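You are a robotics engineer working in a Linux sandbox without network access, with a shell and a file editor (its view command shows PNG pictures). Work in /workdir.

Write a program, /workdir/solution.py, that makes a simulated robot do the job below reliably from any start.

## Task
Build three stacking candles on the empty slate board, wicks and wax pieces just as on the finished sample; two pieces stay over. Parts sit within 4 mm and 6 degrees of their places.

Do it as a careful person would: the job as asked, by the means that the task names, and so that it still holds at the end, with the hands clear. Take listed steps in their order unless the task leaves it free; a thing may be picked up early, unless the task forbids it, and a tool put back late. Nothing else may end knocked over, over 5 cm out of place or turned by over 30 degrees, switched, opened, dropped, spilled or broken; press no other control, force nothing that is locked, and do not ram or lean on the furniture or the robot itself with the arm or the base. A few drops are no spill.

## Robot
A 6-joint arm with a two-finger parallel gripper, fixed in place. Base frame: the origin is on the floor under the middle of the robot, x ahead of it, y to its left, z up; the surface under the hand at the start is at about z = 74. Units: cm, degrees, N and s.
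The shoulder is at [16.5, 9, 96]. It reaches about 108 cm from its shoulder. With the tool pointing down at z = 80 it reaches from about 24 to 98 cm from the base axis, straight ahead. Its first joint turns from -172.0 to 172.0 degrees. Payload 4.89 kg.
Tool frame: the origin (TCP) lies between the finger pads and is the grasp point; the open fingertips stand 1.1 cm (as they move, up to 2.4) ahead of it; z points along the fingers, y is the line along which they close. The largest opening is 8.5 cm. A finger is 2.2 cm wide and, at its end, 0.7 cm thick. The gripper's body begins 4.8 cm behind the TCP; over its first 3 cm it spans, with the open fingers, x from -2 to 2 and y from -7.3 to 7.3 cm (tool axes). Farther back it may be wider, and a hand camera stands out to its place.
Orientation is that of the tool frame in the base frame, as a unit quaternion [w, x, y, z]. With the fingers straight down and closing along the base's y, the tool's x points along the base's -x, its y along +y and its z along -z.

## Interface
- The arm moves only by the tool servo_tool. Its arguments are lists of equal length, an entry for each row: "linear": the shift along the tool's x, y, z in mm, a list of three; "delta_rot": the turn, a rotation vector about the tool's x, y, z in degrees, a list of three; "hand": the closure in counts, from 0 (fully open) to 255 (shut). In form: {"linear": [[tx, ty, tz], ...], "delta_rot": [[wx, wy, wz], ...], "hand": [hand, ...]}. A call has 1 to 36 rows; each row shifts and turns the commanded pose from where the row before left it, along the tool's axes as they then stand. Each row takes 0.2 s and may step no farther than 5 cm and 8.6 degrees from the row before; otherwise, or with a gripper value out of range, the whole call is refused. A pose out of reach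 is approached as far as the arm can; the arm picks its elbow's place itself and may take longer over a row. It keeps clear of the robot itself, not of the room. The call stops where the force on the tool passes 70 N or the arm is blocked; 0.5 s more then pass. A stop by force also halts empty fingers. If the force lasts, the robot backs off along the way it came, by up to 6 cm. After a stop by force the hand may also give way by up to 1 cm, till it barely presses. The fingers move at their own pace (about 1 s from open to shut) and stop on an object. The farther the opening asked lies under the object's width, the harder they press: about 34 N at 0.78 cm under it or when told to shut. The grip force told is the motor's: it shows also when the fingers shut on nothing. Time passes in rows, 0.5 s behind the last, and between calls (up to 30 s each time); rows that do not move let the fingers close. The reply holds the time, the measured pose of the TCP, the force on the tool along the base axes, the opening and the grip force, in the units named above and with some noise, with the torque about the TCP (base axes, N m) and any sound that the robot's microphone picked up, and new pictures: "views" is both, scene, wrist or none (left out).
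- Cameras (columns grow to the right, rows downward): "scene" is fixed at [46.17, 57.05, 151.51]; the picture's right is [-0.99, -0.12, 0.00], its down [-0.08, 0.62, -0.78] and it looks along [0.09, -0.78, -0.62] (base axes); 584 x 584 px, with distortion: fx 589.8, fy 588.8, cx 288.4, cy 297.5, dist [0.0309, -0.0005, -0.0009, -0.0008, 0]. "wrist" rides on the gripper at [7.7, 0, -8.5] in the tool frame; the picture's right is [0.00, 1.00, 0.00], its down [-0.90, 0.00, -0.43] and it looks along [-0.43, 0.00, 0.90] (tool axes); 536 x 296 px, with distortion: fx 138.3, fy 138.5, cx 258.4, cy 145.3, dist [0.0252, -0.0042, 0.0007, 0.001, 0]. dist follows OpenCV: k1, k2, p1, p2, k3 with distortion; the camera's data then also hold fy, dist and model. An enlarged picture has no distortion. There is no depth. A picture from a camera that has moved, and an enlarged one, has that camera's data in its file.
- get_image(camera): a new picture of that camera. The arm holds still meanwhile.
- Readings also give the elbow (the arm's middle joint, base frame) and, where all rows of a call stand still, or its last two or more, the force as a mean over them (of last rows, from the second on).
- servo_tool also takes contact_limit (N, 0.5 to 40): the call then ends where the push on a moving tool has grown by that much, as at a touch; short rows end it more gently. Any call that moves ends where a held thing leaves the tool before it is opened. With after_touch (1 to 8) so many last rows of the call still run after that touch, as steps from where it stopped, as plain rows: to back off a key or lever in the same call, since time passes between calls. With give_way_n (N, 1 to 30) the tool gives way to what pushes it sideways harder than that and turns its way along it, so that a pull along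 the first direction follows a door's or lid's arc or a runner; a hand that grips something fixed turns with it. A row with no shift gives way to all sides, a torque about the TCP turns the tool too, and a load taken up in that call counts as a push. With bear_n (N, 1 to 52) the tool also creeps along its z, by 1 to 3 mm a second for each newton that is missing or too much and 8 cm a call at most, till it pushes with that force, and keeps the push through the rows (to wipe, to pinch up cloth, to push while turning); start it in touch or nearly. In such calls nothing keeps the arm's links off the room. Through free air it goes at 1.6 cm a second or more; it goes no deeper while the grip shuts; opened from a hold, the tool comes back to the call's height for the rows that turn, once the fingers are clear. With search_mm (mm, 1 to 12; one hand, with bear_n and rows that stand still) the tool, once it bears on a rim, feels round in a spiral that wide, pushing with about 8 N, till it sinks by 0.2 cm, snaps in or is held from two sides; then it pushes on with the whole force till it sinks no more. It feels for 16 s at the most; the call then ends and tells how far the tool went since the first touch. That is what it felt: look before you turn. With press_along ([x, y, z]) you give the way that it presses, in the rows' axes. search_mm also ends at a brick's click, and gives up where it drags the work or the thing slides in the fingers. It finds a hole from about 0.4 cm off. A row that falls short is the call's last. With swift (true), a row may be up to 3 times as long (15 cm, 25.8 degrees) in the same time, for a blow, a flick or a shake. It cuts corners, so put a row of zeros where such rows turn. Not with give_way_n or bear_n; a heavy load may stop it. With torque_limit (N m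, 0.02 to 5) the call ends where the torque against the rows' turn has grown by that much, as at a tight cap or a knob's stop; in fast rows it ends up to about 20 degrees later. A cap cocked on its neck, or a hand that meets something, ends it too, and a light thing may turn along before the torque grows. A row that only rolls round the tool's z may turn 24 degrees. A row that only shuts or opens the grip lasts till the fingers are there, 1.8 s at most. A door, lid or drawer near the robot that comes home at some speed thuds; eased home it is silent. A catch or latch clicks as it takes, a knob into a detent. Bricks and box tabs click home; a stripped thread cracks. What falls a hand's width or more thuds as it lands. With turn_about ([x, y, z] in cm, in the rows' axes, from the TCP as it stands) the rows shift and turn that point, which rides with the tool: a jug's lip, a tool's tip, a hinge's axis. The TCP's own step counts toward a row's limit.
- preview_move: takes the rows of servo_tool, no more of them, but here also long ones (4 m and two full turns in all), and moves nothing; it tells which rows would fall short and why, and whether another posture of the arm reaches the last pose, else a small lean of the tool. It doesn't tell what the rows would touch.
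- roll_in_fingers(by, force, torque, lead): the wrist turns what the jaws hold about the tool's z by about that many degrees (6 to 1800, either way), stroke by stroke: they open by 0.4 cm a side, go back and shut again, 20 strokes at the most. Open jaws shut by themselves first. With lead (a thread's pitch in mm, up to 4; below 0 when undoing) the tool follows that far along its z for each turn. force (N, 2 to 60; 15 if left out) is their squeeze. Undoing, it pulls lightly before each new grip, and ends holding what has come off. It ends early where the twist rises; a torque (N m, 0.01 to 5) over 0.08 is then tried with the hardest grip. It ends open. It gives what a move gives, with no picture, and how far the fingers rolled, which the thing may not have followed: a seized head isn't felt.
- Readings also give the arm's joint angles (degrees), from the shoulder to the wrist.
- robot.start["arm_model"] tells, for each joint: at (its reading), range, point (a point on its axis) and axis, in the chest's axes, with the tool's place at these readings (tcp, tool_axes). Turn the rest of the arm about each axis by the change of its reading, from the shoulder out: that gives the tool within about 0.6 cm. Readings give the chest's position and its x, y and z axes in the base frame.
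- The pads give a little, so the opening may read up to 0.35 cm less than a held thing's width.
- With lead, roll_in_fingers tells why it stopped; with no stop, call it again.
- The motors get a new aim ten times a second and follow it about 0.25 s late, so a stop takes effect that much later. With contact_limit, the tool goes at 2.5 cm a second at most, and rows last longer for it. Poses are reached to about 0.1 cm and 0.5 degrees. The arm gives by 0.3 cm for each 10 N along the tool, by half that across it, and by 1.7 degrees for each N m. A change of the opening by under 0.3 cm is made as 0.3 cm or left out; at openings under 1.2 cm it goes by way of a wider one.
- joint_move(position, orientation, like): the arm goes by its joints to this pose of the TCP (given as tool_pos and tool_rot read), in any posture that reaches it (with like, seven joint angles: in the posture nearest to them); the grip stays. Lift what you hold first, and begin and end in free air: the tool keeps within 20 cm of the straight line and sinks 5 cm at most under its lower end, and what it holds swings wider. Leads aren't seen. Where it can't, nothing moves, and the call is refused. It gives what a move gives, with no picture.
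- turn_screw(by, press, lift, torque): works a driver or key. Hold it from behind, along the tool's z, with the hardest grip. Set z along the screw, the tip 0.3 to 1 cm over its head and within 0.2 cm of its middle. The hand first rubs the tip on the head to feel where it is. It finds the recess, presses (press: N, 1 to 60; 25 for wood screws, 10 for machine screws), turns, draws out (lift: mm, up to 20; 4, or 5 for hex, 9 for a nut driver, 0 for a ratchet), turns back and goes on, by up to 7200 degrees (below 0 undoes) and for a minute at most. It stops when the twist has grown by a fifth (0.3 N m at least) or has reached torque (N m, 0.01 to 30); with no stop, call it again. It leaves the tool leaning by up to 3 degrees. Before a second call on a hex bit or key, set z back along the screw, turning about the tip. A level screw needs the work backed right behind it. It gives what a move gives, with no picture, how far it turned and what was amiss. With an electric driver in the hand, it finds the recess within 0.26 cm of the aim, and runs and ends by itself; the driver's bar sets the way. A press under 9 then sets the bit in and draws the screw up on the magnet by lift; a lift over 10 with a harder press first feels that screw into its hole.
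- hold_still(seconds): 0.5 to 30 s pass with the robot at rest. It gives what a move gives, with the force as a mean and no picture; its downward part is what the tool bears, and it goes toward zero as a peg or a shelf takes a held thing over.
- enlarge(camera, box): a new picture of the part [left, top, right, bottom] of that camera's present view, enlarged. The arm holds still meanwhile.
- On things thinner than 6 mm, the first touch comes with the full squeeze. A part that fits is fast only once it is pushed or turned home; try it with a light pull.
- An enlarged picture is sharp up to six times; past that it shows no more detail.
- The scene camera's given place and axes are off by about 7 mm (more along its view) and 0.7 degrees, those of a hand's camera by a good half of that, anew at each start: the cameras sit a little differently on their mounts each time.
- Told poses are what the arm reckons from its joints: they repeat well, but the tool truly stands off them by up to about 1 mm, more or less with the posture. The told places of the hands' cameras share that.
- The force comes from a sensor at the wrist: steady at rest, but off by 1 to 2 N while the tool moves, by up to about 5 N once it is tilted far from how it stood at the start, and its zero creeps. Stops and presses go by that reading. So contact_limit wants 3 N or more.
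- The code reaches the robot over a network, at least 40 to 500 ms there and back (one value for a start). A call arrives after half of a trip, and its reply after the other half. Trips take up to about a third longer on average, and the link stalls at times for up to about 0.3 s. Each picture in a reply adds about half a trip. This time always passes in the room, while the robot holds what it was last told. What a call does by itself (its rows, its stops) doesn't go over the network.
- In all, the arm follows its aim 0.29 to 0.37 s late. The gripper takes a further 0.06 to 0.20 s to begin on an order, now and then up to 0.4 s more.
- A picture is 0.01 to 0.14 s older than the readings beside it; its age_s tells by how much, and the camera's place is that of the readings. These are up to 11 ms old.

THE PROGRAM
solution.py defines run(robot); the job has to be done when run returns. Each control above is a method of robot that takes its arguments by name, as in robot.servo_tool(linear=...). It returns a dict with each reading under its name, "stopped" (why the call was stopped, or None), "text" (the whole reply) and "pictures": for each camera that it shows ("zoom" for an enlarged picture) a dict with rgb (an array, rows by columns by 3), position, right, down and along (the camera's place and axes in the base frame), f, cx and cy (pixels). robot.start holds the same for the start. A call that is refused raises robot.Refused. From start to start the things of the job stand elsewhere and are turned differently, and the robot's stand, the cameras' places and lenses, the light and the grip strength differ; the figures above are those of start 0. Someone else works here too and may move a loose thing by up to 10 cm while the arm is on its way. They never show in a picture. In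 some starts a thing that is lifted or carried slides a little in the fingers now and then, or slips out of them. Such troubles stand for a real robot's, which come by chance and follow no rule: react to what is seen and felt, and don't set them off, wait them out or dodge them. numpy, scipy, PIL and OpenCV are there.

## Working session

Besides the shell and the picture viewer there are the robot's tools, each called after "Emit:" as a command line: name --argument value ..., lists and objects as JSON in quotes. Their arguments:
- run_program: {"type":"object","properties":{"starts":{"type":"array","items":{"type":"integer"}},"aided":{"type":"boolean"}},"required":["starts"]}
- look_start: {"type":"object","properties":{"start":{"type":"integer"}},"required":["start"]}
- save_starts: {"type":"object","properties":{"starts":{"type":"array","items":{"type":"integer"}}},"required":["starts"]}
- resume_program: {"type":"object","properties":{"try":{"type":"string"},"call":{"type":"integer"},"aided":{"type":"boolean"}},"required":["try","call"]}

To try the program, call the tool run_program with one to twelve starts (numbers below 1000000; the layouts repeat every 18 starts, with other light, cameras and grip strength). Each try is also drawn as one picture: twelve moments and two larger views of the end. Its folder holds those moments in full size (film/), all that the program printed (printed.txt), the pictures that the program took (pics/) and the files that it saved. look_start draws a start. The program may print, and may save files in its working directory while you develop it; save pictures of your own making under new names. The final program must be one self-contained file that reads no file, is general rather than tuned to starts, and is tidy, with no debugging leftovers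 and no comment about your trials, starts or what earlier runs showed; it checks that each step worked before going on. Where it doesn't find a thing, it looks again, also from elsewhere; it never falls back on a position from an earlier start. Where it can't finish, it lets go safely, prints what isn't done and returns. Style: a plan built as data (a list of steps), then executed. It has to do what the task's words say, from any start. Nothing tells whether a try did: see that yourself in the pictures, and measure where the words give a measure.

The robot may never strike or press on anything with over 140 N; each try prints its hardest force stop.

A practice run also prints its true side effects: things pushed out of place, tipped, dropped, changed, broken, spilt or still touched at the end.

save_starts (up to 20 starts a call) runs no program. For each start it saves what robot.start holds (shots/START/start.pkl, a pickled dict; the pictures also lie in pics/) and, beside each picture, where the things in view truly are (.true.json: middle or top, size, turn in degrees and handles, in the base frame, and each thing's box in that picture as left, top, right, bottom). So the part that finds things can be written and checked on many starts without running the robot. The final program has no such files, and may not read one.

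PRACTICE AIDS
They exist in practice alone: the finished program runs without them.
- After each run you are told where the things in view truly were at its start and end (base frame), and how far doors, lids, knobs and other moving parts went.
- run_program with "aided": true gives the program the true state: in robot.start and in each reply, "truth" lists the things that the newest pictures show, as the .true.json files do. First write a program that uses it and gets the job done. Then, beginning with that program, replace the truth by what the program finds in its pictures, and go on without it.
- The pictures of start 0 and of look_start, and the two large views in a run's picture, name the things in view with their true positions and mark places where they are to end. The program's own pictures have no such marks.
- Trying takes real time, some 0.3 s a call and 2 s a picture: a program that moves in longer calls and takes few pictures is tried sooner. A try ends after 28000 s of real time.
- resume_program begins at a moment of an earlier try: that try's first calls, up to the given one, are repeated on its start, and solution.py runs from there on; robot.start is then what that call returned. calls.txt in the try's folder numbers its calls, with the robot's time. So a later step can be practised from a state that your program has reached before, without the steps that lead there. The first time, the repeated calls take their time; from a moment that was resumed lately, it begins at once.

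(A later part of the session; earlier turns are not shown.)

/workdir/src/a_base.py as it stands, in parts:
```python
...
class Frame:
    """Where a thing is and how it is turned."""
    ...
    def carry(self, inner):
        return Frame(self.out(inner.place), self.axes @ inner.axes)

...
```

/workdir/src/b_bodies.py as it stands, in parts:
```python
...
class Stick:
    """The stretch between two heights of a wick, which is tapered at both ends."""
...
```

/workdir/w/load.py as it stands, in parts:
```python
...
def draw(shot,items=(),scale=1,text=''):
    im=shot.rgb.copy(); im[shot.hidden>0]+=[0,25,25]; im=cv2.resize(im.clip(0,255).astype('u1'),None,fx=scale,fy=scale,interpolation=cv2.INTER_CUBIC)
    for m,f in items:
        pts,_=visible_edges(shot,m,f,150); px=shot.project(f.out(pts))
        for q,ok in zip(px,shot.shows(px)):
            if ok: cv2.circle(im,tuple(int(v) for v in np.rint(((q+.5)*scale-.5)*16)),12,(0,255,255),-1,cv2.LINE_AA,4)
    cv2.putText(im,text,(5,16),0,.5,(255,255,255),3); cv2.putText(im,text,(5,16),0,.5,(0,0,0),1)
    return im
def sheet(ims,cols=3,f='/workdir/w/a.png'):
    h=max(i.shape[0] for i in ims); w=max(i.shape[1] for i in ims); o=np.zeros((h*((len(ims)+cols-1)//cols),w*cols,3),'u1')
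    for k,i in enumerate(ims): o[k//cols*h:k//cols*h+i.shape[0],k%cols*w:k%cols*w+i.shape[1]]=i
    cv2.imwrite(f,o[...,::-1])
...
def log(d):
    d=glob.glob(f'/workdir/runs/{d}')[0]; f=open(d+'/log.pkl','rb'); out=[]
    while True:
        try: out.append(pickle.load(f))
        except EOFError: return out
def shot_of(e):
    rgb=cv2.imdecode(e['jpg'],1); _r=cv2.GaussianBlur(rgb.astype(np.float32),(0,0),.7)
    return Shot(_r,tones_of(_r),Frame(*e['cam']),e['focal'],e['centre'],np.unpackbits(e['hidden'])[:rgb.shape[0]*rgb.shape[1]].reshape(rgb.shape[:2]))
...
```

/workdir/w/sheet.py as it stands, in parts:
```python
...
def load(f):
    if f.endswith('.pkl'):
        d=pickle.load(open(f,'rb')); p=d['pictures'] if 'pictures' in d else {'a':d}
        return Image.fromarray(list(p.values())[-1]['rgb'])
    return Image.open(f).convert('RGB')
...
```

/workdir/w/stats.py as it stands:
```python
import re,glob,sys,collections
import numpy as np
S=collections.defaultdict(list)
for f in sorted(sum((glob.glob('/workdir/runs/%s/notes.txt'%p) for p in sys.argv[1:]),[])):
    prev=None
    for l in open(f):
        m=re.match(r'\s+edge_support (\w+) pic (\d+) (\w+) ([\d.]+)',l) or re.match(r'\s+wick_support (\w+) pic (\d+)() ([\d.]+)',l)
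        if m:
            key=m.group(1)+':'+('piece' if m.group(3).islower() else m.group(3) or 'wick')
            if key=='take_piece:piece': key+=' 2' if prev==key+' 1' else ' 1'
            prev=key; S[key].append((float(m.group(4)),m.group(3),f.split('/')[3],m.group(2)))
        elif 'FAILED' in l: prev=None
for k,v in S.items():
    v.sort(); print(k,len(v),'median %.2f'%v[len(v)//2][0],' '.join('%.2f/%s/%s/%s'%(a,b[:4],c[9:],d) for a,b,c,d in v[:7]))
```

Emit:
run_program --starts '[6008,6009,6010,6011,6012,6013,6014,6015,6016,6017]'

```text
start 6008: the program ran to its end; ended at 1296 s after 698 calls; force stops 0; side effects: none; picture: runs/030_start6008/film.png
truly, at the start (base frame, cm): slate candle board middle [58.3, -55.1, 75.2], turned -138.0 degrees; short wooden wick middle [77.3, -43.1, 81.9], turned -150.0 degrees; blue wax disc middle [39.2, -68.5, 74.8], turned -152.0 degrees; cream wax cube middle [72.9, -59.8, 75.7], turned -60.0 degrees; red ribbed wax drum middle [84.8, -36.5, 75.4], turned 99.0 degrees; yellow wax cone middle [59.8, -70.8, 75.8], turned -8.0 degrees; long wooden wick middle [80.0, -46.9, 84.7], turned -150.0 degrees; green wax cube middle [85.0, -18.5, 75.7], turned -62.0 degrees; cream wax ball middle [25.2, -83.2, 75.9], turned -133.0 degrees; yellow ribbed wax drum middle [33.8, -77.5, 75.4], turned -127.0 degrees; blue wax cube middle [57.9, -38.0, 75.7], turned -52.0 degrees; pink wax ball middle [77.0, -21.9, 75.9], turned -32.0 degrees; medium wooden wick middle [74.8, -38.8, 83.2], turned -150.0 degrees; purple ribbed wax drum middle [25.6, -70.5, 75.4], turned -3.0 degrees; yellow wax disc middle [99.3, -32.0, 74.8], turned 149.0 degrees; green wax ball middle [67.8, -28.2, 75.9], turned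 -136.0 degrees
truly, at the end (base frame, cm): slate candle board middle [58.3, -55.1, 75.2], turned -138.0 degrees; blue wax disc middle [65.3, -48.6, 77.2], turned -154.0 degrees; cream wax cube middle [65.3, -48.6, 79.7], turned -93.0 degrees; red ribbed wax drum middle [65.3, -48.6, 82.8], turned 72.0 degrees; yellow wax cone middle [65.2, -48.6, 86.0], turned -40.0 degrees; long wooden wick middle [58.2, -55.0, 84.9], turned -152.0 degrees; green wax cube middle [58.2, -55.0, 78.1], turned -92.0 degrees; cream wax ball middle [58.3, -55.0, 81.7], turned -136.0 degrees; yellow ribbed wax drum middle [58.2, -55.0, 85.0], turned -139.0 degrees; blue wax cube middle [58.2, -55.0, 88.1], turned -92.0 degrees; pink wax ball middle [58.2, -55.0, 91.7], turned -34.0 degrees; medium wooden wick middle [51.2, -61.4, 83.3], turned -149.0 degrees; purple ribbed wax drum middle [51.3, -61.4, 77.8], turned 12.0 degrees; yellow wax disc middle [51.2, -61.3, 80.0], turned -158.0 degrees; green wax ball middle [51.1, -61.4, 82.7], turned -139.0 degrees; cream wax hexagon middle [51.1, -61.4, 85.7], turned 162.0 degrees
Trouble with 'move a cube aside': the piece is not where it was.
Trouble with 'put the disc, piece 2, on candle 3': the hand did not arrive (stopped in row 7: the held thing left the tool; the commanded pose is now the measured one).
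The three candles are built.

start 6009: the program ran to its end; ended at 1217 s after 648 calls; force stops 0; side effects: none; picture: runs/030_start6009/film.png
truly, at the start (base frame, cm): slate candle board middle [63.9, -45.3, 75.2], turned -136.0 degrees; short wooden wick middle [79.0, -31.4, 81.9], turned -142.0 degrees; blue wax disc middle [43.8, -48.0, 74.8], turned -179.0 degrees; cream wax cube middle [79.8, -45.4, 75.7], turned -97.0 degrees; red ribbed wax drum middle [87.5, -26.0, 75.4], turned 176.0 degrees; yellow wax cone middle [40.9, -63.7, 75.8], turned -105.0 degrees; long wooden wick middle [82.2, -34.8, 84.7], turned -142.0 degrees; green wax cube middle [83.8, -7.7, 75.7], turned -57.0 degrees; cream wax ball middle [36.0, -70.7, 75.9], turned -42.0 degrees; yellow ribbed wax drum middle [46.9, -36.0, 75.4], turned 44.0 degrees; blue wax cube middle [92.4, -13.2, 75.7], turned 133.0 degrees; pink wax ball middle [67.0, -24.2, 75.9], turned 158.0 degrees; medium wooden wick middle [75.9, -27.5, 83.2], turned -142.0 degrees; purple ribbed wax drum middle [30.0, -62.4, 75.4], turned -148.0 degrees; yellow wax disc middle [94.0, -32.0, 74.8], turned 62.0 degrees; green wax ball middle [62.4, -19.2, 75.9], turned 129.0 degrees
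truly, at the end (base frame, cm): slate candle board middle [63.9, -45.3, 75.2], turned -136.0 degrees; blue wax disc middle [70.7, -38.6, 77.2], turned 180.0 degrees; cream wax cube middle [70.7, -38.6, 79.7], turned -91.0 degrees; red ribbed wax drum middle [70.7, -38.5, 82.8], turned 164.0 degrees; yellow wax cone middle [70.6, -38.5, 86.0], turned -106.0 degrees; green wax cube middle [63.8, -45.2, 78.1], turned -91.0 degrees; cream wax ball middle [63.8, -45.2, 81.7], turned -44.0 degrees; yellow ribbed wax drum middle [63.8, -45.1, 85.0], turned 44.0 degrees; blue wax cube middle [63.8, -45.2, 88.1], turned 89.0 degrees; pink wax ball middle [63.9, -45.2, 91.7], turned 156.0 degrees; medium wooden wick middle [57.0, -51.8, 83.3], turned -141.0 degrees; purple ribbed wax drum middle [57.0, -51.8, 77.8], turned -136.0 degrees; yellow wax disc middle [57.0, -51.7, 80.0], turned 75.0 degrees; green wax ball middle [57.0, -51.7, 82.7], turned 127.0 degrees; cream wax hexagon middle [56.9, -51.7, 85.7], turned -76.0 degrees; red wax cone middle [56.9, -51.7, 88.6], turned -165.0 degrees
The three candles are built.

start 6010: the program ran to its end; ended at 1024 s after 624 calls; force stops 0; side effects: none; picture: runs/030_start6010/film.png
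truly, at the start (base frame, cm): slate candle board middle [70.4, -50.5, 75.2], turned 38.0 degrees; short wooden wick middle [80.9, -30.9, 81.9], turned -132.0 degrees; blue wax disc middle [51.8, -49.1, 74.8], turned 62.0 degrees; cream wax cube middle [66.0, -21.3, 75.7], turned -98.0 degrees; red ribbed wax drum middle [93.1, -31.7, 75.4], turned -125.0 degrees; yellow wax cone middle [33.0, -54.7, 75.8], turned -106.0 degrees; long wooden wick middle [84.7, -33.7, 84.7], turned -132.0 degrees; green wax cube middle [59.5, -26.9, 75.7], turned -162.0 degrees; cream wax ball middle [25.0, -64.0, 75.9], turned -129.0 degrees; yellow ribbed wax drum middle [48.0, -38.9, 75.4], turned -117.0 degrees; blue wax cube middle [87.4, -3.9, 75.7], turned 129.0 degrees; pink wax ball middle [56.5, -42.5, 75.9], turned -176.0 degrees; medium wooden wick middle [77.3, -27.6, 83.2], turned -132.0 degrees; purple ribbed wax drum middle [47.5, -58.4, 75.4], turned -129.0 degrees; yellow wax disc middle [94.4, -21.9, 74.8], turned -113.0 degrees; green wax ball middle [80.3, -9.5, 75.9], turned 45.0 degrees
truly, at the end (base frame, cm): slate candle board middle [68.2, -47.8, 75.2], turned 38.0 degrees; blue wax disc middle [60.6, -53.5, 77.2], turned 25.0 degrees; cream wax cube middle [60.6, -53.5, 79.7], turned -97.0 degrees; red ribbed wax drum middle [60.7, -53.6, 82.8], turned -142.0 degrees; yellow wax cone middle [60.7, -53.5, 86.0], turned -114.0 degrees; green wax cube middle [68.1, -47.7, 78.1], turned 173.0 degrees; cream wax ball middle [68.2, -47.8, 81.7], turned -136.0 degrees; yellow ribbed wax drum middle [68.1, -47.7, 85.0], turned -142.0 degrees; blue wax cube middle [68.1, -47.7, 88.1], turned 83.0 degrees; pink wax ball middle [68.1, -47.7, 91.7], turned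 -168.0 degrees; medium wooden wick middle [75.7, -41.8, 83.3], turned -138.0 degrees; purple ribbed wax drum middle [75.6, -41.9, 77.8], turned -142.0 degrees; yellow wax disc middle [75.6, -41.8, 80.0], turned -119.0 degrees; green wax ball middle [75.7, -41.8, 82.7], turned 38.0 degrees; cream wax hexagon middle [75.6, -41.9, 85.7], turned -22.0 degrees; red wax cone middle [75.7, -41.9, 88.6], turned -49.0 degrees
The three candles are built.

start 6011: the program ran to its end; ended at 1112 s after 667 calls; force stops 0; side effects: none; picture: runs/030_start6011/film.png
truly, at the start (base frame, cm): slate candle board middle [68.3, -39.9, 75.2], turned -136.0 degrees; short wooden wick middle [81.1, -24.0, 81.9], turned -134.0 degrees; blue wax disc middle [50.4, -51.9, 74.8], turned -137.0 degrees; cream wax cube middle [79.2, -46.2, 75.7], turned -94.0 degrees; red ribbed wax drum middle [89.1, -32.7, 75.4], turned -139.0 degrees; yellow wax cone middle [27.1, -68.9, 75.8], turned 57.0 degrees; long wooden wick middle [84.7, -27.0, 84.7], turned -134.0 degrees; green wax cube middle [92.4, -3.5, 75.7], turned 53.0 degrees; cream wax ball middle [34.5, -54.6, 75.9], turned -29.0 degrees; yellow ribbed wax drum middle [39.0, -46.0, 75.4], turned 135.0 degrees; blue wax cube middle [101.7, -6.7, 75.7], turned -90.0 degrees; pink wax ball middle [69.3, -23.1, 75.9], turned -114.0 degrees; medium wooden wick middle [77.5, -20.6, 83.2], turned -134.0 degrees; purple ribbed wax drum middle [23.8, -60.5, 75.4], turned 156.0 degrees; yellow wax disc middle [96.7, -18.2, 74.8], turned 81.0 degrees; green wax ball middle [79.8, -8.2, 75.9], turned -97.0 degrees
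truly, at the end (base frame, cm): slate candle board middle [68.3, -39.9, 75.2], turned -136.0 degrees; blue wax disc middle [75.0, -33.2, 77.2], turned 170.0 degrees; cream wax cube middle [75.0, -33.2, 79.7], turned -91.0 degrees; red ribbed wax drum middle [75.1, -33.3, 82.8], turned -166.0 degrees; yellow wax cone middle [75.1, -33.2, 86.0], turned 57.0 degrees; green wax cube middle [68.3, -39.9, 78.1], turned 89.0 degrees; cream wax ball middle [68.3, -39.9, 81.7], turned -30.0 degrees; yellow ribbed wax drum middle [68.3, -39.8, 85.0], turned 104.0 degrees; blue wax cube middle [68.3, -39.8, 88.1], turned -91.0 degrees; pink wax ball middle [68.3, -39.9, 91.7], turned -115.0 degrees; medium wooden wick middle [61.5, -46.5, 83.3], turned -133.0 degrees; purple ribbed wax drum middle [61.5, -46.5, 77.8], turned 165.0 degrees; yellow wax disc middle [61.5, -46.4, 80.0], turned 80.0 degrees; green wax ball middle [61.4, -46.4, 82.7], turned -97.0 degrees; cream wax hexagon middle [61.5, -46.5, 85.7], turned -76.0 degrees; red wax cone middle [61.5, -46.4, 88.6], turned 144.0 degrees
Trouble with 'put the disc, piece 1, on candle 1': the piece is not where it was.
The three candles are built.

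start 6012: the program ran to its end; ended at 1069 s after 646 calls; force stops 0; side effects: none; picture: runs/030_start6012/film.png
truly, at the start (base frame, cm): slate candle board middle [49.7, -37.0, 75.2], turned -135.0 degrees; short wooden wick middle [62.1, -23.0, 81.9], turned -135.0 degrees; blue wax disc middle [46.6, -58.1, 74.8], turned 48.0 degrees; cream wax cube middle [46.9, -24.3, 75.7], turned -67.0 degrees; red ribbed wax drum middle [65.2, -0.3, 75.4], turned -90.0 degrees; yellow wax cone middle [13.9, -51.8, 75.8], turned -16.0 degrees; long wooden wick middle [65.8, -26.0, 84.7], turned -135.0 degrees; green wax cube middle [58.7, -8.1, 75.7], turned 177.0 degrees; cream wax ball middle [21.9, -54.6, 75.9], turned -156.0 degrees; yellow ribbed wax drum middle [55.7, -45.9, 75.4], turned 55.0 degrees; blue wax cube middle [79.1, -4.4, 75.7], turned -138.0 degrees; pink wax ball middle [63.9, -38.1, 75.9], turned 101.0 degrees; medium wooden wick middle [58.6, -19.5, 83.2], turned -135.0 degrees; purple ribbed wax drum middle [30.4, -42.5, 75.4], turned 4.0 degrees; yellow wax disc middle [91.0, -13.3, 74.8], turned -7.0 degrees; green wax ball middle [78.7, -20.4, 75.9], turned 77.0 degrees
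truly, at the end (base frame, cm): slate candle board middle [49.7, -37.0, 75.2], turned -135.0 degrees; short wooden wick middle [56.4, -30.2, 82.0], turned -135.0 degrees; blue wax disc middle [56.3, -30.1, 77.2], turned 49.0 degrees; cream wax cube middle [56.4, -30.2, 79.7], turned 0.0 degrees; red ribbed wax drum middle [56.4, -30.2, 82.8], turned -104.0 degrees; yellow wax cone middle [56.4, -30.2, 86.0], turned 14.0 degrees; long wooden wick middle [49.7, -36.9, 84.8], turned -134.0 degrees; green wax cube middle [49.7, -37.0, 78.1], turned -180.0 degrees; cream wax ball middle [49.7, -37.0, 81.7], turned -156.0 degrees; yellow ribbed wax drum middle [49.6, -37.0, 85.0], turned 46.0 degrees; blue wax cube middle [49.7, -37.0, 88.1], turned -180.0 degrees; pink wax ball middle [49.7, -37.0, 91.7], turned 101.0 degrees; medium wooden wick middle [42.9, -43.7, 83.3], turned -136.0 degrees; purple ribbed wax drum middle [43.0, -43.6, 77.8], turned 16.0 degrees; yellow wax disc middle [42.8, -43.6, 80.0], turned -6.0 degrees; green wax ball middle [42.9, -43.6, 82.7], turned 77.0 degrees
The three candles are built.

start 6013: the program ran to its end; ended at 1222 s after 662 calls; force stops 0; side effects: none; picture: runs/030_start6013/film.png
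truly, at the start (base frame, cm): slate candle board middle [60.3, -54.6, 75.2], turned -135.0 degrees; short wooden wick middle [75.2, -40.8, 81.9], turned -140.0 degrees; blue wax disc middle [25.0, -86.3, 74.8], turned -79.0 degrees; cream wax cube middle [60.0, -40.7, 75.7], turned -84.0 degrees; red ribbed wax drum middle [80.4, -52.3, 75.4], turned -6.0 degrees; yellow wax cone middle [29.3, -63.7, 75.8], turned -132.0 degrees; long wooden wick middle [78.5, -44.1, 84.7], turned -140.0 degrees; green wax cube middle [86.5, -35.8, 75.7], turned 107.0 degrees; cream wax ball middle [36.8, -73.8, 75.9], turned 53.0 degrees; yellow ribbed wax drum middle [39.6, -49.2, 75.4], turned -159.0 degrees; blue wax cube middle [88.9, -17.3, 75.7], turned 39.0 degrees; pink wax ball middle [61.2, -71.4, 75.9], turned 162.0 degrees; medium wooden wick middle [72.0, -37.0, 83.2], turned -140.0 degrees; purple ribbed wax drum middle [23.7, -73.4, 75.4], turned 153.0 degrees; yellow wax disc middle [74.6, -21.5, 74.8], turned -25.0 degrees; green wax ball middle [64.6, -33.6, 75.9], turned 11.0 degrees
truly, at the end (base frame, cm): slate candle board middle [60.3, -54.6, 75.2], turned -135.0 degrees; blue wax disc middle [66.9, -47.8, 77.2], turned -79.0 degrees; cream wax cube middle [66.9, -47.9, 79.7], turned 0.0 degrees; red ribbed wax drum middle [66.9, -47.8, 82.8], turned -14.0 degrees; yellow wax cone middle [66.9, -47.8, 86.0], turned -132.0 degrees; green wax cube middle [60.2, -54.5, 78.1], turned 90.0 degrees; cream wax ball middle [60.3, -54.6, 81.7], turned 38.0 degrees; yellow ribbed wax drum middle [60.2, -54.6, 85.0], turned -165.0 degrees; blue wax cube middle [60.1, -54.5, 88.1], turned 0.0 degrees; pink wax ball middle [60.2, -54.6, 91.7], turned 156.0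 degrees; medium wooden wick middle [53.5, -61.3, 83.3], turned -137.0 degrees; purple ribbed wax drum middle [53.5, -61.3, 77.8], turned 165.0 degrees; yellow wax disc middle [53.5, -61.3, 80.0], turned -25.0 degrees; green wax ball middle [53.5, -61.3, 82.7], turned 11.0 degrees; cream wax hexagon middle [53.6, -61.3, 85.7], turned -15.0 degrees; red wax cone middle [53.4, -61.2, 88.6], turned -108.0 degrees
Trouble with 'put the cube, piece 2, on candle 1': the piece is not where it was.
The three candles are built.

start 6014: the program ran to its end; ended at 1073 s after 642 calls; force stops 0; side effects: none; picture: runs/030_start6014/film.png
truly, at the start (base frame, cm): slate candle board middle [51.0, -43.8, 75.2], turned -136.0 degrees; short wooden wick middle [64.7, -30.0, 81.9], turned -141.0 degrees; blue wax disc middle [33.3, -57.6, 74.8], turned -19.0 degrees; cream wax cube middle [47.8, -20.0, 75.7], turned -60.0 degrees; red ribbed wax drum middle [55.2, -55.4, 75.4], turned -77.0 degrees; yellow wax cone middle [20.4, -53.1, 75.8], turned 73.0 degrees; long wooden wick middle [68.0, -33.4, 84.7], turned -141.0 degrees; green wax cube middle [73.9, -15.0, 75.7], turned -35.0 degrees; cream wax ball middle [17.6, -68.2, 75.9], turned -135.0 degrees; yellow ribbed wax drum middle [37.8, -41.5, 75.4], turned -34.0 degrees; blue wax cube middle [77.2, -29.8, 75.7], turned -70.0 degrees; pink wax ball middle [44.0, -27.5, 75.9], turned -149.0 degrees; medium wooden wick middle [61.6, -26.1, 83.2], turned -141.0 degrees; purple ribbed wax drum middle [27.6, -40.6, 75.4], turned 116.0 degrees; yellow wax disc middle [71.2, -0.4, 74.8], turned 133.0 degrees; green wax ball middle [56.2, -13.4, 75.9], turned -134.0 degrees
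truly, at the end (base frame, cm): slate candle board middle [51.0, -43.8, 75.2], turned -136.0 degrees; blue wax disc middle [57.7, -37.2, 77.2], turned -21.0 degrees; cream wax cube middle [57.7, -37.2, 79.7], turned -1.0 degrees; red ribbed wax drum middle [57.8, -37.2, 82.8], turned -106.0 degrees; yellow wax cone middle [57.8, -37.2, 86.0], turned 72.0 degrees; green wax cube middle [50.9, -43.7, 78.1], turned -1.0 degrees; cream wax ball middle [51.0, -43.8, 81.7], turned -136.0 degrees; yellow ribbed wax drum middle [50.9, -43.7, 85.0], turned -106.0 degrees; blue wax cube middle [50.9, -43.7, 88.1], turned -91.0 degrees; pink wax ball middle [51.0, -43.7, 91.7], turned -150.0 degrees; medium wooden wick middle [44.0, -50.3, 83.3], turned -145.0 degrees; yellow wax disc middle [44.0, -50.2, 80.0], turned 132.0 degrees; green wax ball middle [44.1, -50.3, 82.7], turned -135.0 degrees; cream wax hexagon middle [44.0, -50.3, 85.7], turned -136.0 degrees; red wax cone middle [44.0, -50.3, 88.6], turned 38.0 degrees; blue wax ball middle [40.2, -34.5, 75.9], turned -135.0 degrees
The three candles are built.

start 6015: the program ran to its end; ended at 1088 s after 658 calls; force stops 0; side effects: none; picture: runs/030_start6015/film.png
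truly, at the start (base frame, cm): slate candle board middle [52.7, -41.5, 75.2], turned -134.0 degrees; short wooden wick middle [65.9, -25.2, 81.9], turned -126.0 degrees; blue wax disc middle [34.6, -56.1, 74.8], turned 52.0 degrees; cream wax cube middle [71.3, -39.3, 75.7], turned 45.0 degrees; red ribbed wax drum middle [81.4, -20.8, 75.4], turned 88.0 degrees; yellow wax cone middle [25.0, -60.9, 75.8], turned 65.0 degrees; long wooden wick middle [69.9, -27.6, 84.7], turned -126.0 degrees; green wax cube middle [64.0, -10.8, 75.7], turned -140.0 degrees; cream wax ball middle [16.1, -68.7, 75.9], turned 177.0 degrees; yellow ribbed wax drum middle [60.0, -49.5, 75.4], turned 135.0 degrees; blue wax cube middle [90.0, -8.6, 75.7], turned -166.0 degrees; pink wax ball middle [77.0, -34.8, 75.9], turned 160.0 degrees; medium wooden wick middle [61.9, -22.2, 83.2], turned -126.0 degrees; purple ribbed wax drum middle [38.0, -36.3, 75.4], turned -152.0 degrees; yellow wax disc middle [77.6, -10.5, 74.8], turned -65.0 degrees; green wax ball middle [51.8, -22.4, 75.9], turned -134.0 degrees
truly, at the end (base frame, cm): slate candle board middle [52.7, -41.5, 75.2], turned -134.0 degrees; short wooden wick middle [59.1, -34.6, 82.0], turned -128.0 degrees; blue wax disc middle [59.1, -34.6, 77.2], turned 54.0 degrees; cream wax cube middle [59.1, -34.6, 79.7], turned 1.0 degrees; red ribbed wax drum middle [59.2, -34.6, 82.8], turned 76.0 degrees; yellow wax cone middle [59.2, -34.6, 86.0], turned 65.0 degrees; long wooden wick middle [52.6, -41.5, 84.8], turned -125.0 degrees; green wax cube middle [52.6, -41.5, 78.1], turned -178.0 degrees; cream wax ball middle [52.7, -41.5, 81.7], turned 179.0 degrees; yellow ribbed wax drum middle [52.6, -41.4, 85.0], turned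 136.0 degrees; blue wax cube middle [52.6, -41.5, 88.1], turned -179.0 degrees; pink wax ball middle [52.6, -41.4, 91.7], turned -153.0 degrees; medium wooden wick middle [46.0, -48.3, 83.3], turned -125.0 degrees; purple ribbed wax drum middle [46.1, -48.4, 77.8], turned -163.0 degrees; yellow wax disc middle [46.0, -48.2, 80.0], turned -62.0 degrees; green wax ball middle [46.0, -48.3, 82.7], turned -133.0 degrees
The three candles are built.

start 6016: the program ran to its end; ended at 1236 s after 700 calls; force stops 0; side effects: none; picture: runs/030_start6016/film.png
truly, at the start (base frame, cm): slate candle board middle [64.1, -35.5, 75.2], turned -133.0 degrees; short wooden wick middle [78.1, -21.9, 81.9], turned -142.0 degrees; blue wax disc middle [36.6, -50.3, 74.8], turned -54.0 degrees; cream wax cube middle [66.1, -12.7, 75.7], turned -144.0 degrees; red ribbed wax drum middle [92.5, -26.5, 75.4], turned -47.0 degrees; yellow wax cone middle [27.7, -56.7, 75.8], turned -170.0 degrees; long wooden wick middle [81.3, -25.3, 84.7], turned -142.0 degrees; green wax cube middle [73.5, -4.2, 75.7], turned -141.0 degrees; cream wax ball middle [48.9, -49.0, 75.9], turned 40.0 degrees; yellow ribbed wax drum middle [78.2, -36.7, 75.4], turned 143.0 degrees; blue wax cube middle [88.2, 8.8, 75.7], turned -140.0 degrees; pink wax ball middle [60.2, -21.9, 75.9], turned -49.0 degrees; medium wooden wick middle [75.1, -17.9, 83.2], turned -142.0 degrees; purple ribbed wax drum middle [42.8, -45.3, 75.4], turned 64.0 degrees; yellow wax disc middle [97.1, -4.6, 74.8], turned 23.0 degrees; green wax ball middle [86.1, -4.9, 75.9], turned 44.0 degrees
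truly, at the end (base frame, cm): slate candle board middle [64.1, -35.5, 75.2], turned -133.0 degrees; blue wax disc middle [70.6, -28.5, 77.2], turned -67.0 degrees; cream wax cube middle [70.6, -28.6, 79.7], turned -178.0 degrees; red ribbed wax drum middle [70.7, -28.7, 82.8], turned -44.0 degrees; yellow wax cone middle [70.6, -28.7, 86.0], turned -169.0 degrees; green wax cube middle [64.1, -35.5, 78.1], turned -178.0 degrees; cream wax ball middle [64.1, -35.6, 81.7], turned 42.0 degrees; yellow ribbed wax drum middle [64.1, -35.4, 85.0], turned 136.0 degrees; blue wax cube middle [64.1, -35.5, 88.1], turned -179.0 degrees; pink wax ball middle [64.2, -35.6, 91.7], turned -32.0 degrees; medium wooden wick middle [57.6, -42.4, 83.2], turned -140.0 degrees; purple ribbed wax drum middle [57.6, -42.4, 77.8], turned 77.0 degrees; yellow wax disc middle [57.5, -42.5, 80.0], turned 40.0 degrees; green wax ball middle [57.5, -42.4, 82.7], turned 45.0 degrees; cream wax hexagon middle [57.6, -42.5, 85.7], turned 106.0 degrees; red wax cone middle [57.6, -42.4, 88.6], turned 123.0 degrees
Trouble with 'put the cube, piece 2, on candle 1': the piece has slid in the fingers.
The three candles are built.

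start 6017: the program ran to its end; ended at 1260 s after 664 calls; force stops 0; side effects: none; picture: runs/030_start6017/film.png
truly, at the start (base frame, cm): slate candle board middle [56.1, -61.3, 75.2], turned 45.0 degrees; short wooden wick middle [66.2, -40.8, 81.9], turned -127.0 degrees; blue wax disc middle [37.6, -61.6, 74.8], turned -35.0 degrees; cream wax cube middle [75.0, -50.3, 75.7], turned -19.0 degrees; red ribbed wax drum middle [93.0, -34.0, 75.4], turned -73.0 degrees; yellow wax cone middle [14.8, -78.0, 75.8], turned -118.0 degrees; long wooden wick middle [70.2, -43.3, 84.7], turned -127.0 degrees; green wax cube middle [85.1, -37.7, 75.7], turned 101.0 degrees; cream wax ball middle [24.4, -71.8, 75.9], turned -140.0 degrees; yellow ribbed wax drum middle [51.6, -36.5, 75.4], turned 64.0 degrees; blue wax cube middle [74.0, -19.8, 75.7], turned 177.0 degrees; pink wax ball middle [79.7, -43.8, 75.9], turned 47.0 degrees; medium wooden wick middle [62.3, -37.9, 83.2], turned -127.0 degrees; purple ribbed wax drum middle [19.0, -65.9, 75.4], turned 63.0 degrees; yellow wax disc middle [82.4, -24.3, 74.8], turned -164.0 degrees; green wax ball middle [65.6, -24.3, 75.9], turned -131.0 degrees
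truly, at the end (base frame, cm): slate candle board middle [55.1, -60.3, 75.2], turned 45.0 degrees; blue wax disc middle [61.8, -53.6, 77.2], turned -34.0 degrees; cream wax cube middle [61.7, -53.6, 79.7], turned 0.0 degrees; red ribbed wax drum middle [61.8, -53.5, 82.8], turned -75.0 degrees; yellow wax cone middle [61.7, -53.4, 86.0], turned -118.0 degrees; green wax cube middle [55.0, -60.2, 78.1], turned 91.0 degrees; cream wax ball middle [55.1, -60.2, 81.7], turned -140.0 degrees; yellow ribbed wax drum middle [55.1, -60.2, 85.0], turned 45.0 degrees; blue wax cube middle [55.1, -60.1, 88.1], turned -180.0 degrees; pink wax ball middle [55.1, -60.2, 91.7], turned 48.0 degrees; medium wooden wick middle [48.3, -66.9, 83.3], turned -128.0 degrees; purple ribbed wax drum middle [48.4, -66.9, 77.8], turned 74.0 degrees; yellow wax disc middle [48.3, -66.9, 80.0], turned -164.0 degrees; green wax ball middle [48.3, -66.9, 82.7], turned -130.0 degrees; cream wax hexagon middle [48.3, -66.9, 85.7], turned -15.0 degrees; red wax cone middle [48.3, -66.9, 88.6], turned 134.0 degrees
Trouble with 'put the cone, piece 5, on candle 3': the piece is not where it was.
The three candles are built.
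```

```bash
cd /workdir; python w/stats.py '030*'; grep -h "misfit_of" runs/030*/notes.txt | awk '{print $NF}' | sort | tail -8 | tr '\n' ' '; grep -c reseat runs/030*/notes.txt | tr '\n' ' '; grep -n -A14 "held thing left" runs/030_start6008/notes.txt | cut -c1-220 | head -50
```

```text
find_stands:Lines 30 median 0.81 0.54/Line/6013/4 0.59/Line/6008/4 0.59/Line/6016/4 0.60/Line/6009/4 0.60/Line/6017/4 0.62/Line/6010/4 0.62/Line/6014/4
calibrate:Lines 10 median 0.85 0.76/Line/6010/11 0.80/Line/6017/11 0.81/Line/6011/11 0.81/Line/6015/11 0.84/Line/6016/11 0.85/Line/6012/11 0.87/Line/6014/11
take_piece:piece 1 157 median 0.77 0.03/cone/6017/199 0.10/disc/6011/105 0.19/cube/6008/80 0.22/cube/6013/110 0.50/disc/6008/192 0.50/disc/6017/178 0.53/disc/6008/209
take_piece:piece 2 153 median 0.77 0.59/drum/6011/136 0.59/drum/6013/130 0.61/disc/6009/107 0.62/disc/6013/104 0.62/disc/6017/101 0.63/disc/6008/115 0.63/disc/6017/179
take_wick:Stick 30 median 0.86 0.75/Stic/6008/104 0.79/Stic/6017/84 0.80/Stic/6008/98 0.80/Stic/6014/87 0.81/Stic/6008/91 0.81/Stic/6016/90 0.82/Stic/6017/78
check_foot:Lines 34 median 0.72 0.55/Line/6014/95 0.60/Line/6009/91 0.60/Line/6011/84 0.63/Line/6009/84 0.64/Line/6012/86 0.65/Line/6013/82 0.66/Line/6015/94
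inspect:Lines 205 median 0.63 0.55/Line/6008/134 0.55/Line/6016/127 0.56/Line/6008/120 0.56/Line/6016/112 0.56/Line/6016/134 0.56/Line/6017/198 0.57/Line/6008/113
inspect:wick 205 median 0.81 0.48//6013/181 0.52//6013/220 0.54//6009/211 0.54//6010/169 0.54//6011/226 0.55//6017/227 0.56//6015/175
misfit_of:piece 140 median 0.71 0.46/ball/6010/169 0.48/hexa/6010/201 0.49/drum/6010/123 0.53/cone/6010/130 0.53/cube/6010/162 0.57/ball/6009/172 0.57/cone/6010/208
pull_board:Lines 3 median 0.81 0.81/Line/6010/78 0.81/Line/6017/77 0.83/Line/6010/80
0.] 0.] 0.] 0.] 0.] 0.] 1.1] 1.] runs/030_start6008/notes.txt:0 runs/030_start6009/notes.txt:0 runs/030_start6010/notes.txt:0 runs/030_start6011/notes.txt:0 runs/030_start6012/notes.txt:0 runs/030_start6013/notes.txt:0 runs/030_start6014/notes.txt:0 runs/030_start6015/notes.txt:0 runs/030_start6016/notes.txt:0 runs/030_start6017/notes.txt:0 252:  #556 ['follow', 'move', 'travel', 'slip_on'] STOP stopped in row 7: the held thing left the tool; the commanded pose is now the measured one [80.2, -40.8, 89.8] [-0.7, -0.7, 0.9] 4.28 []
253:  FAILED the hand did not arrive (stopped in row 7: the held thing left the tool; the commanded pose is now the measured one) ['thread', 'slip_on', 'travel', 'move']
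254-#579 t=1067 put the disc, piece 2, on candle 3 (attempt 1)
255-    align inspect pic 208 Lines [-0.04 -0.09  0.  ] rot [ 0.  0. -0.]
256-    edge_support inspect pic 208 Lines 0.61
257-    align inspect pic 208 Stick [-0.    0.01  0.08] rot [ 0.  0. -0.]
258-    wick_support inspect pic 208 0.87
259-    locate take_piece pic 209 disc [ 0.12 -0.05  0.  ] rot [0. 0. 0.]
260-    edge_support take_piece pic 209 disc 0.53
261-    align take_piece pic 210 disc [-0.02 -0.11 -0.11] rot [0. 0. 0.]
262-    edge_support take_piece pic 210 disc 0.67
263-    close_on take_piece pic 210 width 5.32 pose [  82.9   -36.73   76.47 -104.65   34.63]
264-    check_hold pic 211 disc [ 0.05  0.05 -0.02] lean 34.9
265-    lower seat_piece pic 211 short 0.19
266-    align inspect pic 215 Lines [-0.05 -0.11  0.  ] rot [0. 0. 0.]
267-    edge_support inspect pic 215 Lines 0.59
```

View /workdir/runs/030_start6008/film.png

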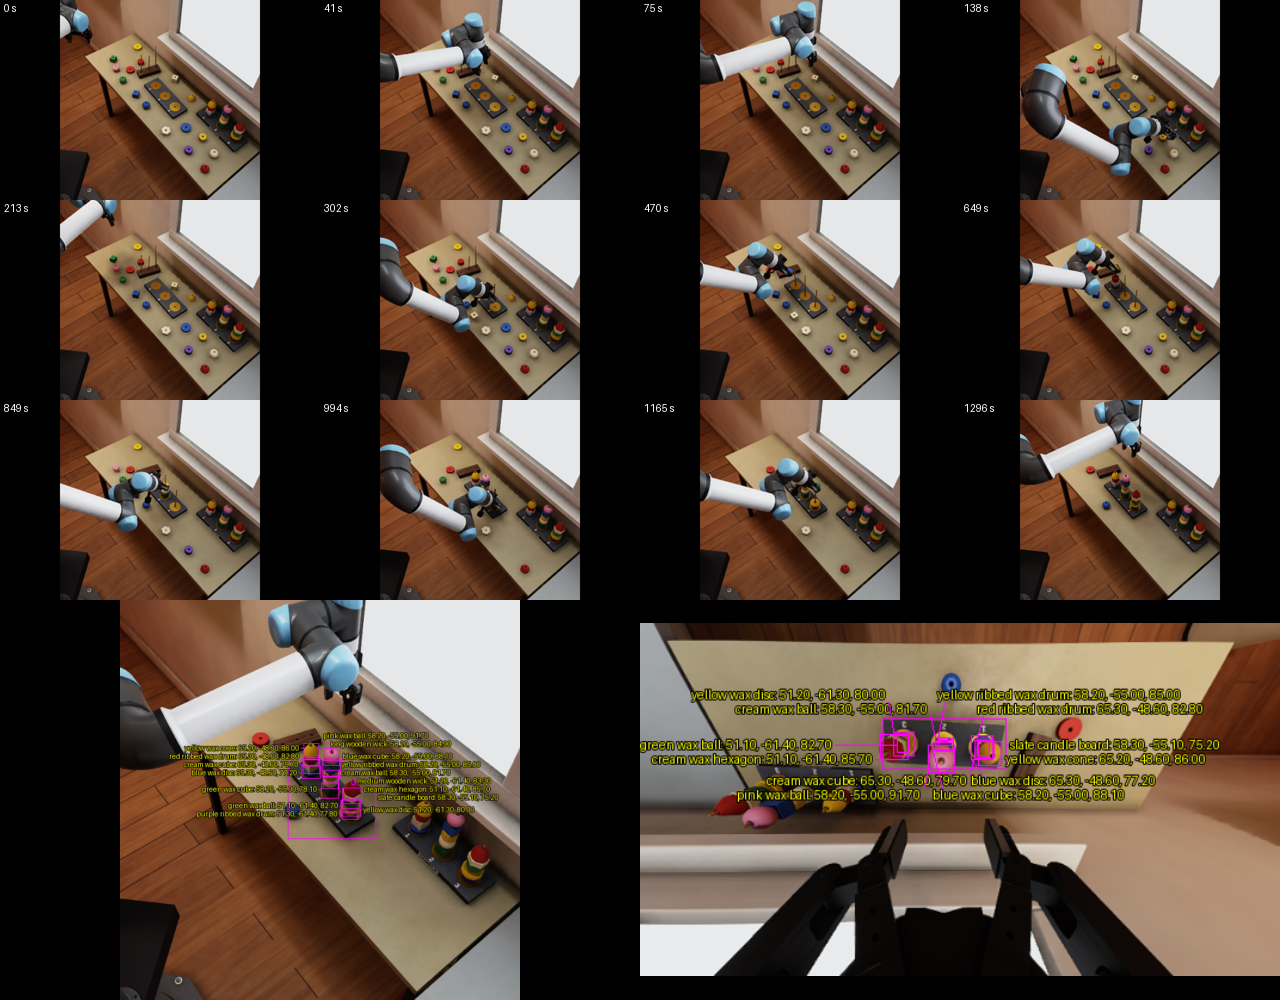

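View /workdir/runs/030_start6010/film.png

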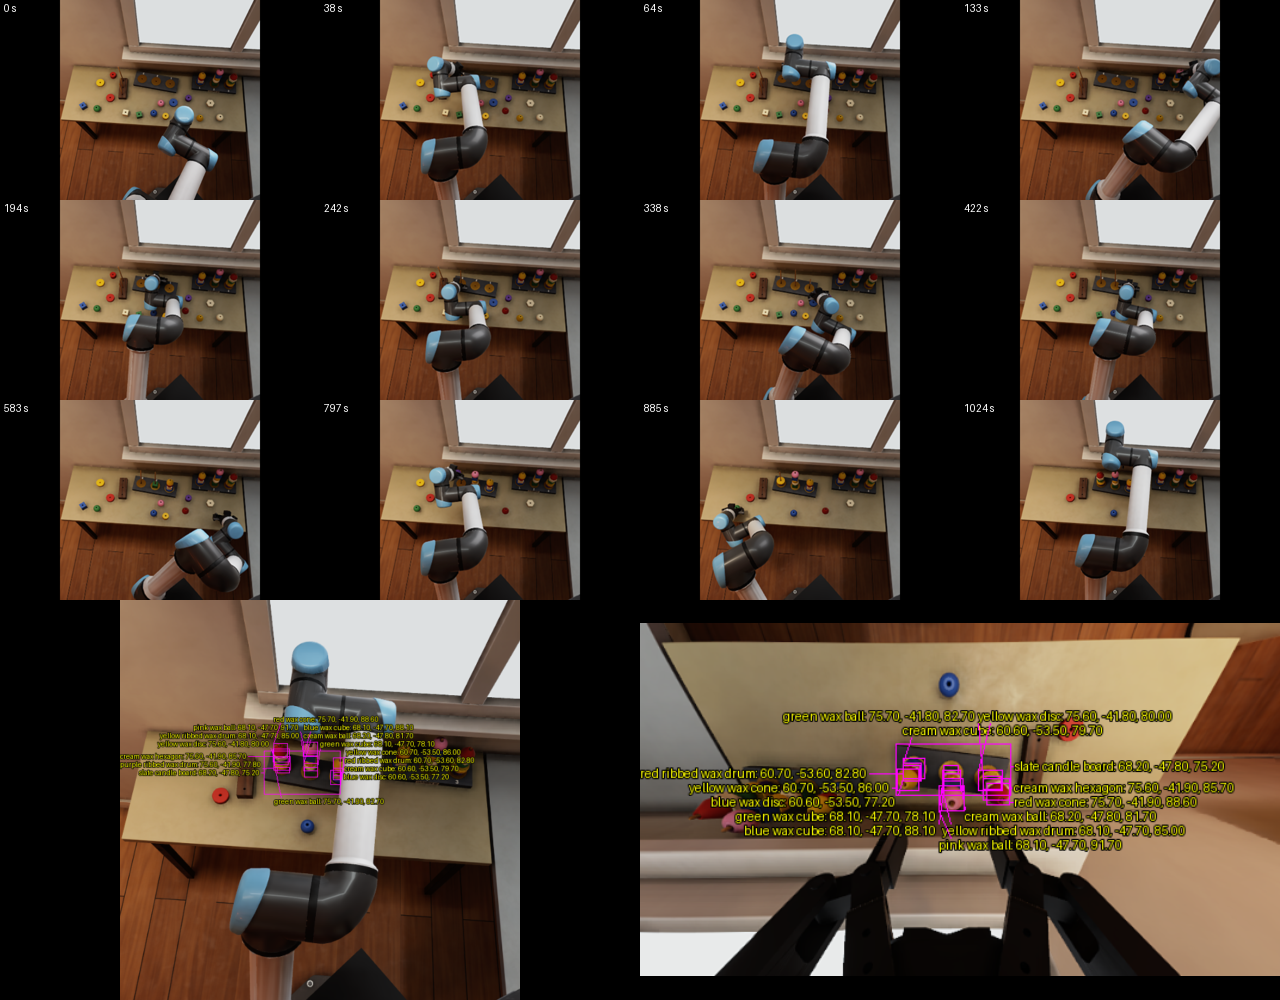

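```bash
cd /workdir; grep -h -B1 "misfit_of thread" runs/02[1-8]*/notes.txt | grep -B1 none | grep edge_support | awk '{print $NF"/"$(NF-1)}' | sort | tr '\n' ' '; echo; grep -h "^ *misfit_of" runs/030*/notes.txt | awk '{print $NF}' | sort | tail -8 | tr '\n' ' '; python w/stats.py '021*' '025*' | grep -e misfit -e inspect
```

```text
0.15/cube 0.16/ball 0.18/cube 0.18/drum 0.19/ball 0.19/ball 0.19/disc 0.20/cone 0.21/ball 0.21/cone 0.22/ball 0.22/cone 0.22/cone 0.22/cone 0.22/cube 0.22/cube 0.22/drum 0.23/ball 0.23/ball 0.23/cone 0.25/ball 0.26/ball 0.28/ball 0.28/ball 
0.43 0.43 0.45 0.45 0.49 0.50 0.62 0.62 inspect:Lines 348 median 0.64 0.51/Line/4005/199 0.53/Line/3006/112 0.53/Line/3006/176 0.53/Line/3006/190 0.53/Line/4005/185 0.53/Line/4005/192 0.54/Line/3006/183
inspect:wick 348 median 0.81 0.53//3006/172 0.56//4005/220 0.57//4000/173 0.57//4004/207 0.58//3006/144 0.58//3009/173 0.58//3010/89
misfit_of:piece 238 median 0.69 0.45/ball/4007/171 0.48/ball/3009/173 0.49/disc/4007/111 0.49/drum/3013/124 0.50/cone/4007/132 0.50/drum/4005/120 0.51/drum/3010/126
```

```bash
cd /workdir; grep -H "^ *check_foot" runs/0{21,25,30}*/notes.txt | sed 's/runs.//;s/.notes.txt: *check_foot//' | python -c "
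import sys,re
for l in sys.stdin:
    v=[float(x) for x in re.findall(r'-?\d+\.\d*',l.split('[')[1])]
    if abs(v[2])>0.25 or abs(v[0])>0.4 or abs(v[3]-35)>3: print(l.strip())
"; echo; grep -H "^ *check_hold" runs/0{21,25,30}*/notes.txt | sed 's/runs.//;s/.notes.txt: *check_hold//' | python -c "
import sys,re
n=0
for l in sys.stdin:
    n+=1; v=[float(x) for x in re.findall(r'-?\d+\.\d*',l.split('[')[1])]
    if abs(v[2])>0.25 or abs(v[0])>0.3: print(l.strip())
print(n)"; grep -A14 "stand the wick of candle 3" runs/030_start6009/notes.txt | head -40 | cut -c1-200
```

```text
021_start3009 pic 98 [ 0.25 -0.03 -0.08] lean 31.6
030_start6009 pic 90 [ 1.84  0.07 -0.08] lean 14.0
030_start6009 pic 91 [-1.78 -0.06  0.67] lean 39.8
030_start6010 pic 94 [ 0.25 -0.01 -0.06] lean 31.1
030_start6014 pic 94 [ 1.76 -0.01  0.  ] lean 12.5
030_start6014 pic 95 [-1.73  0.04  0.61] lean 37.3
030_start6016 pic 91 [-0.28  0.   -0.63] lean 40.6

025_start4005 pic 109 cube [-0.01  0.01 -0.34] lean 33.8
025_start4005 pic 148 drum [ 0.1   0.   -1.97] lean 19.6
025_start4006 pic 147 cube [-0.03  0.03 -0.33] lean 34.2
025_start4006 pic 168 cube [-0.04  0.04 -0.49] lean 32.7
025_start4008 pic 112 cube [-0.01  0.01 -0.58] lean 35.2
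025_start4009 pic 157 cube [-0.03  0.06 -1.23] lean 27.5
030_start6016 pic 115 cube [-0.07  0.03 -1.49] lean 22.8
030_start6016 pic 169 drum [-0.03 -0.01 -0.66] lean 28.3
418
#143 t=247 stand the wick of candle 3 
    align take_wick pic 83 Stick [-0.05 -0.05  0.  ] rot [-0.  0.  0.]
    edge_support take_wick pic 83 Stick 0.87
    close_on take_wick pic 83 width 0.60 pose [ 75.36 -26.89  81.15 -45.15  34.81]
  #154 ['follow', 'feel', 'check_foot', 'check_foot'] STOP stopped in row 20: the force on the tool changed by as much as was asked; the commanded pose now lies on the r [57.48, -50.25, 82.73] [1.9, 0
    align check_foot pic 84 Stick [0.01 0.01 0.  ] rot [0. 0. 0.]
    align check_foot pic 84 Lines [-0.01  0.01  0.  ] rot [0. 0. 0.]
    edge_support check_foot pic 84 Lines 0.63
    check_foot pic 84 [ 0.05 -0.02 -0.1 ] lean 36.3
    align inspect pic 88 Lines [-0.13  0.07  0.  ] rot [ 0.  0. -0.]
    edge_support inspect pic 88 Lines 0.64
    align inspect pic 88 Stick [0.   0.   0.07] rot [ 0. -0. -0.]
    wick_support inspect pic 88 0.83
#169 t=297 stand the wick of candle 1 
    align take_wick pic 89 Stick [-0.04 -0.04  0.  ] rot [-0.2  0.2  0. ]
```

```bash
cd /workdir; grep -B6 -A8 "check_foot pic 90 \[" runs/030_start6009/notes.txt | cut -c1-260; cat > w/t31.py <<'E'
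exec(open('/workdir/w/load.py').read())
ims=[]; keep={}
for run,ns in (('030_start6009',(90,91)),('030_start6014',(94,95)),('030_start6016',(91,92))):
    L=log(run)
    for n in ns:
        e=L[n]; s=shot_of(e); st=e['state']
        it=[]
        if st['hold']: it=[(Stick(st['held'],0,3),Frame(*e['tool']).carry(Frame(*st['hold'])))]
        ims.append(draw(s,it,1,f'{run} {n} {e["by"][1:3]}'))
sheet(ims,2)
E
python w/t31.py
```

```text
    edge_support take_wick pic 89 Stick 0.86
    close_on take_wick pic 89 width 0.60 pose [ 78.5  -30.82  81.19 -44.76  34.72]
  #180 ['follow', 'feel', 'check_foot', 'check_foot'] STOP stopped in row 21: the force on the tool changed by as much as was asked; the commanded pose now lies on the r [71.36, -37.14, 82.75] [1.8, 0.1, 2.4] 0.6 []
    align check_foot pic 90 Stick [ 0.02 -0.04  0.  ] rot [0. 0. 0.]
    align check_foot pic 90 Lines [-0.05  0.06  0.  ] rot [0. 0. 0.]
    edge_support check_foot pic 90 Lines 0.72
    check_foot pic 90 [ 1.84  0.07 -0.08] lean 14.0
  #187 ['follow', 'feel', 'insert_wick', 'stand_wick'] STOP stopped in row 16: the force on the tool changed by as much as was asked; the commanded pose now lies on the r [70.63, -38.81, 82.59] [1.5, 0.2, 1.5] 0.6 []
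  #190 ['follow', 'feel', 'check_foot', 'check_foot'] STOP stopped in row 24: the force on the tool changed by as much as was asked; the commanded pose now lies on the r [71.86, -37.8, 82.59] [0.9, 0.2, 1.5] 0.6 []
    align check_foot pic 91 Stick [-0.03 -0.01  0.  ] rot [0. 0. 0.]
    align check_foot pic 91 Lines [-0.03  0.01  0.  ] rot [0. 0. 0.]
    edge_support check_foot pic 91 Lines 0.60
    check_foot pic 91 [-1.78 -0.06  0.67] lean 39.8
    align inspect pic 95 Lines [-0.09  0.18  0.  ] rot [ 0.   0.  -0.1]
    edge_support inspect pic 95 Lines 0.62
```

View /workdir/w/a.png

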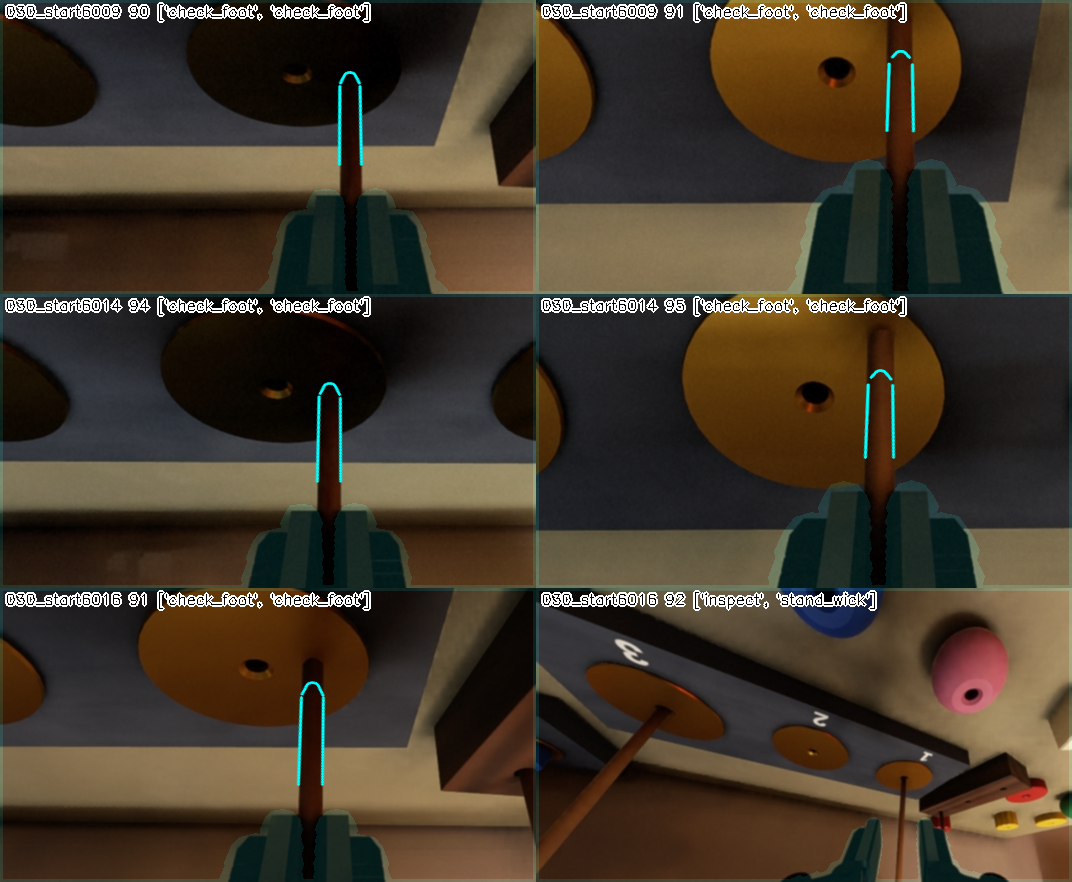

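```bash
cd /workdir; cat > w/t32.py <<'E'
exec(open('/workdir/w/load.py').read())
import os
out=[]
for d in sorted(glob.glob('/workdir/runs/0[1-3]*/log.pkl')):
    run=d.split('/')[3]
    if run<'020': continue
    f=open(d,'rb')
    while True:
        try: e=pickle.load(f)
        except EOFError: break
        if 'check_foot' in e['by'][:3]: e['run']=run; e['truth']=None; out.append(e)
        if 'slip_on' in e['by']: break
pickle.dump(out,open('/workdir/w/feet.pkl','wb')); print(len(out))
ims=[]
for e in out:
    if (e['run'],e['n']) in (('030_start6009',90),('030_start6014',94)):
        s=shot_of(e); ims.append(cv2.resize(np.uint8(np.clip(s.rgb[:200,200:420]*5,0,255)),None,fx=2.4,fy=2.4))
sheet(ims,2)
E
python w/t32.py; ls runs/019_start7 | head
```

```text
100
calls.txt
film
film.png
log.pkl
notes.txt
pics
printed.txt
solution.py
```

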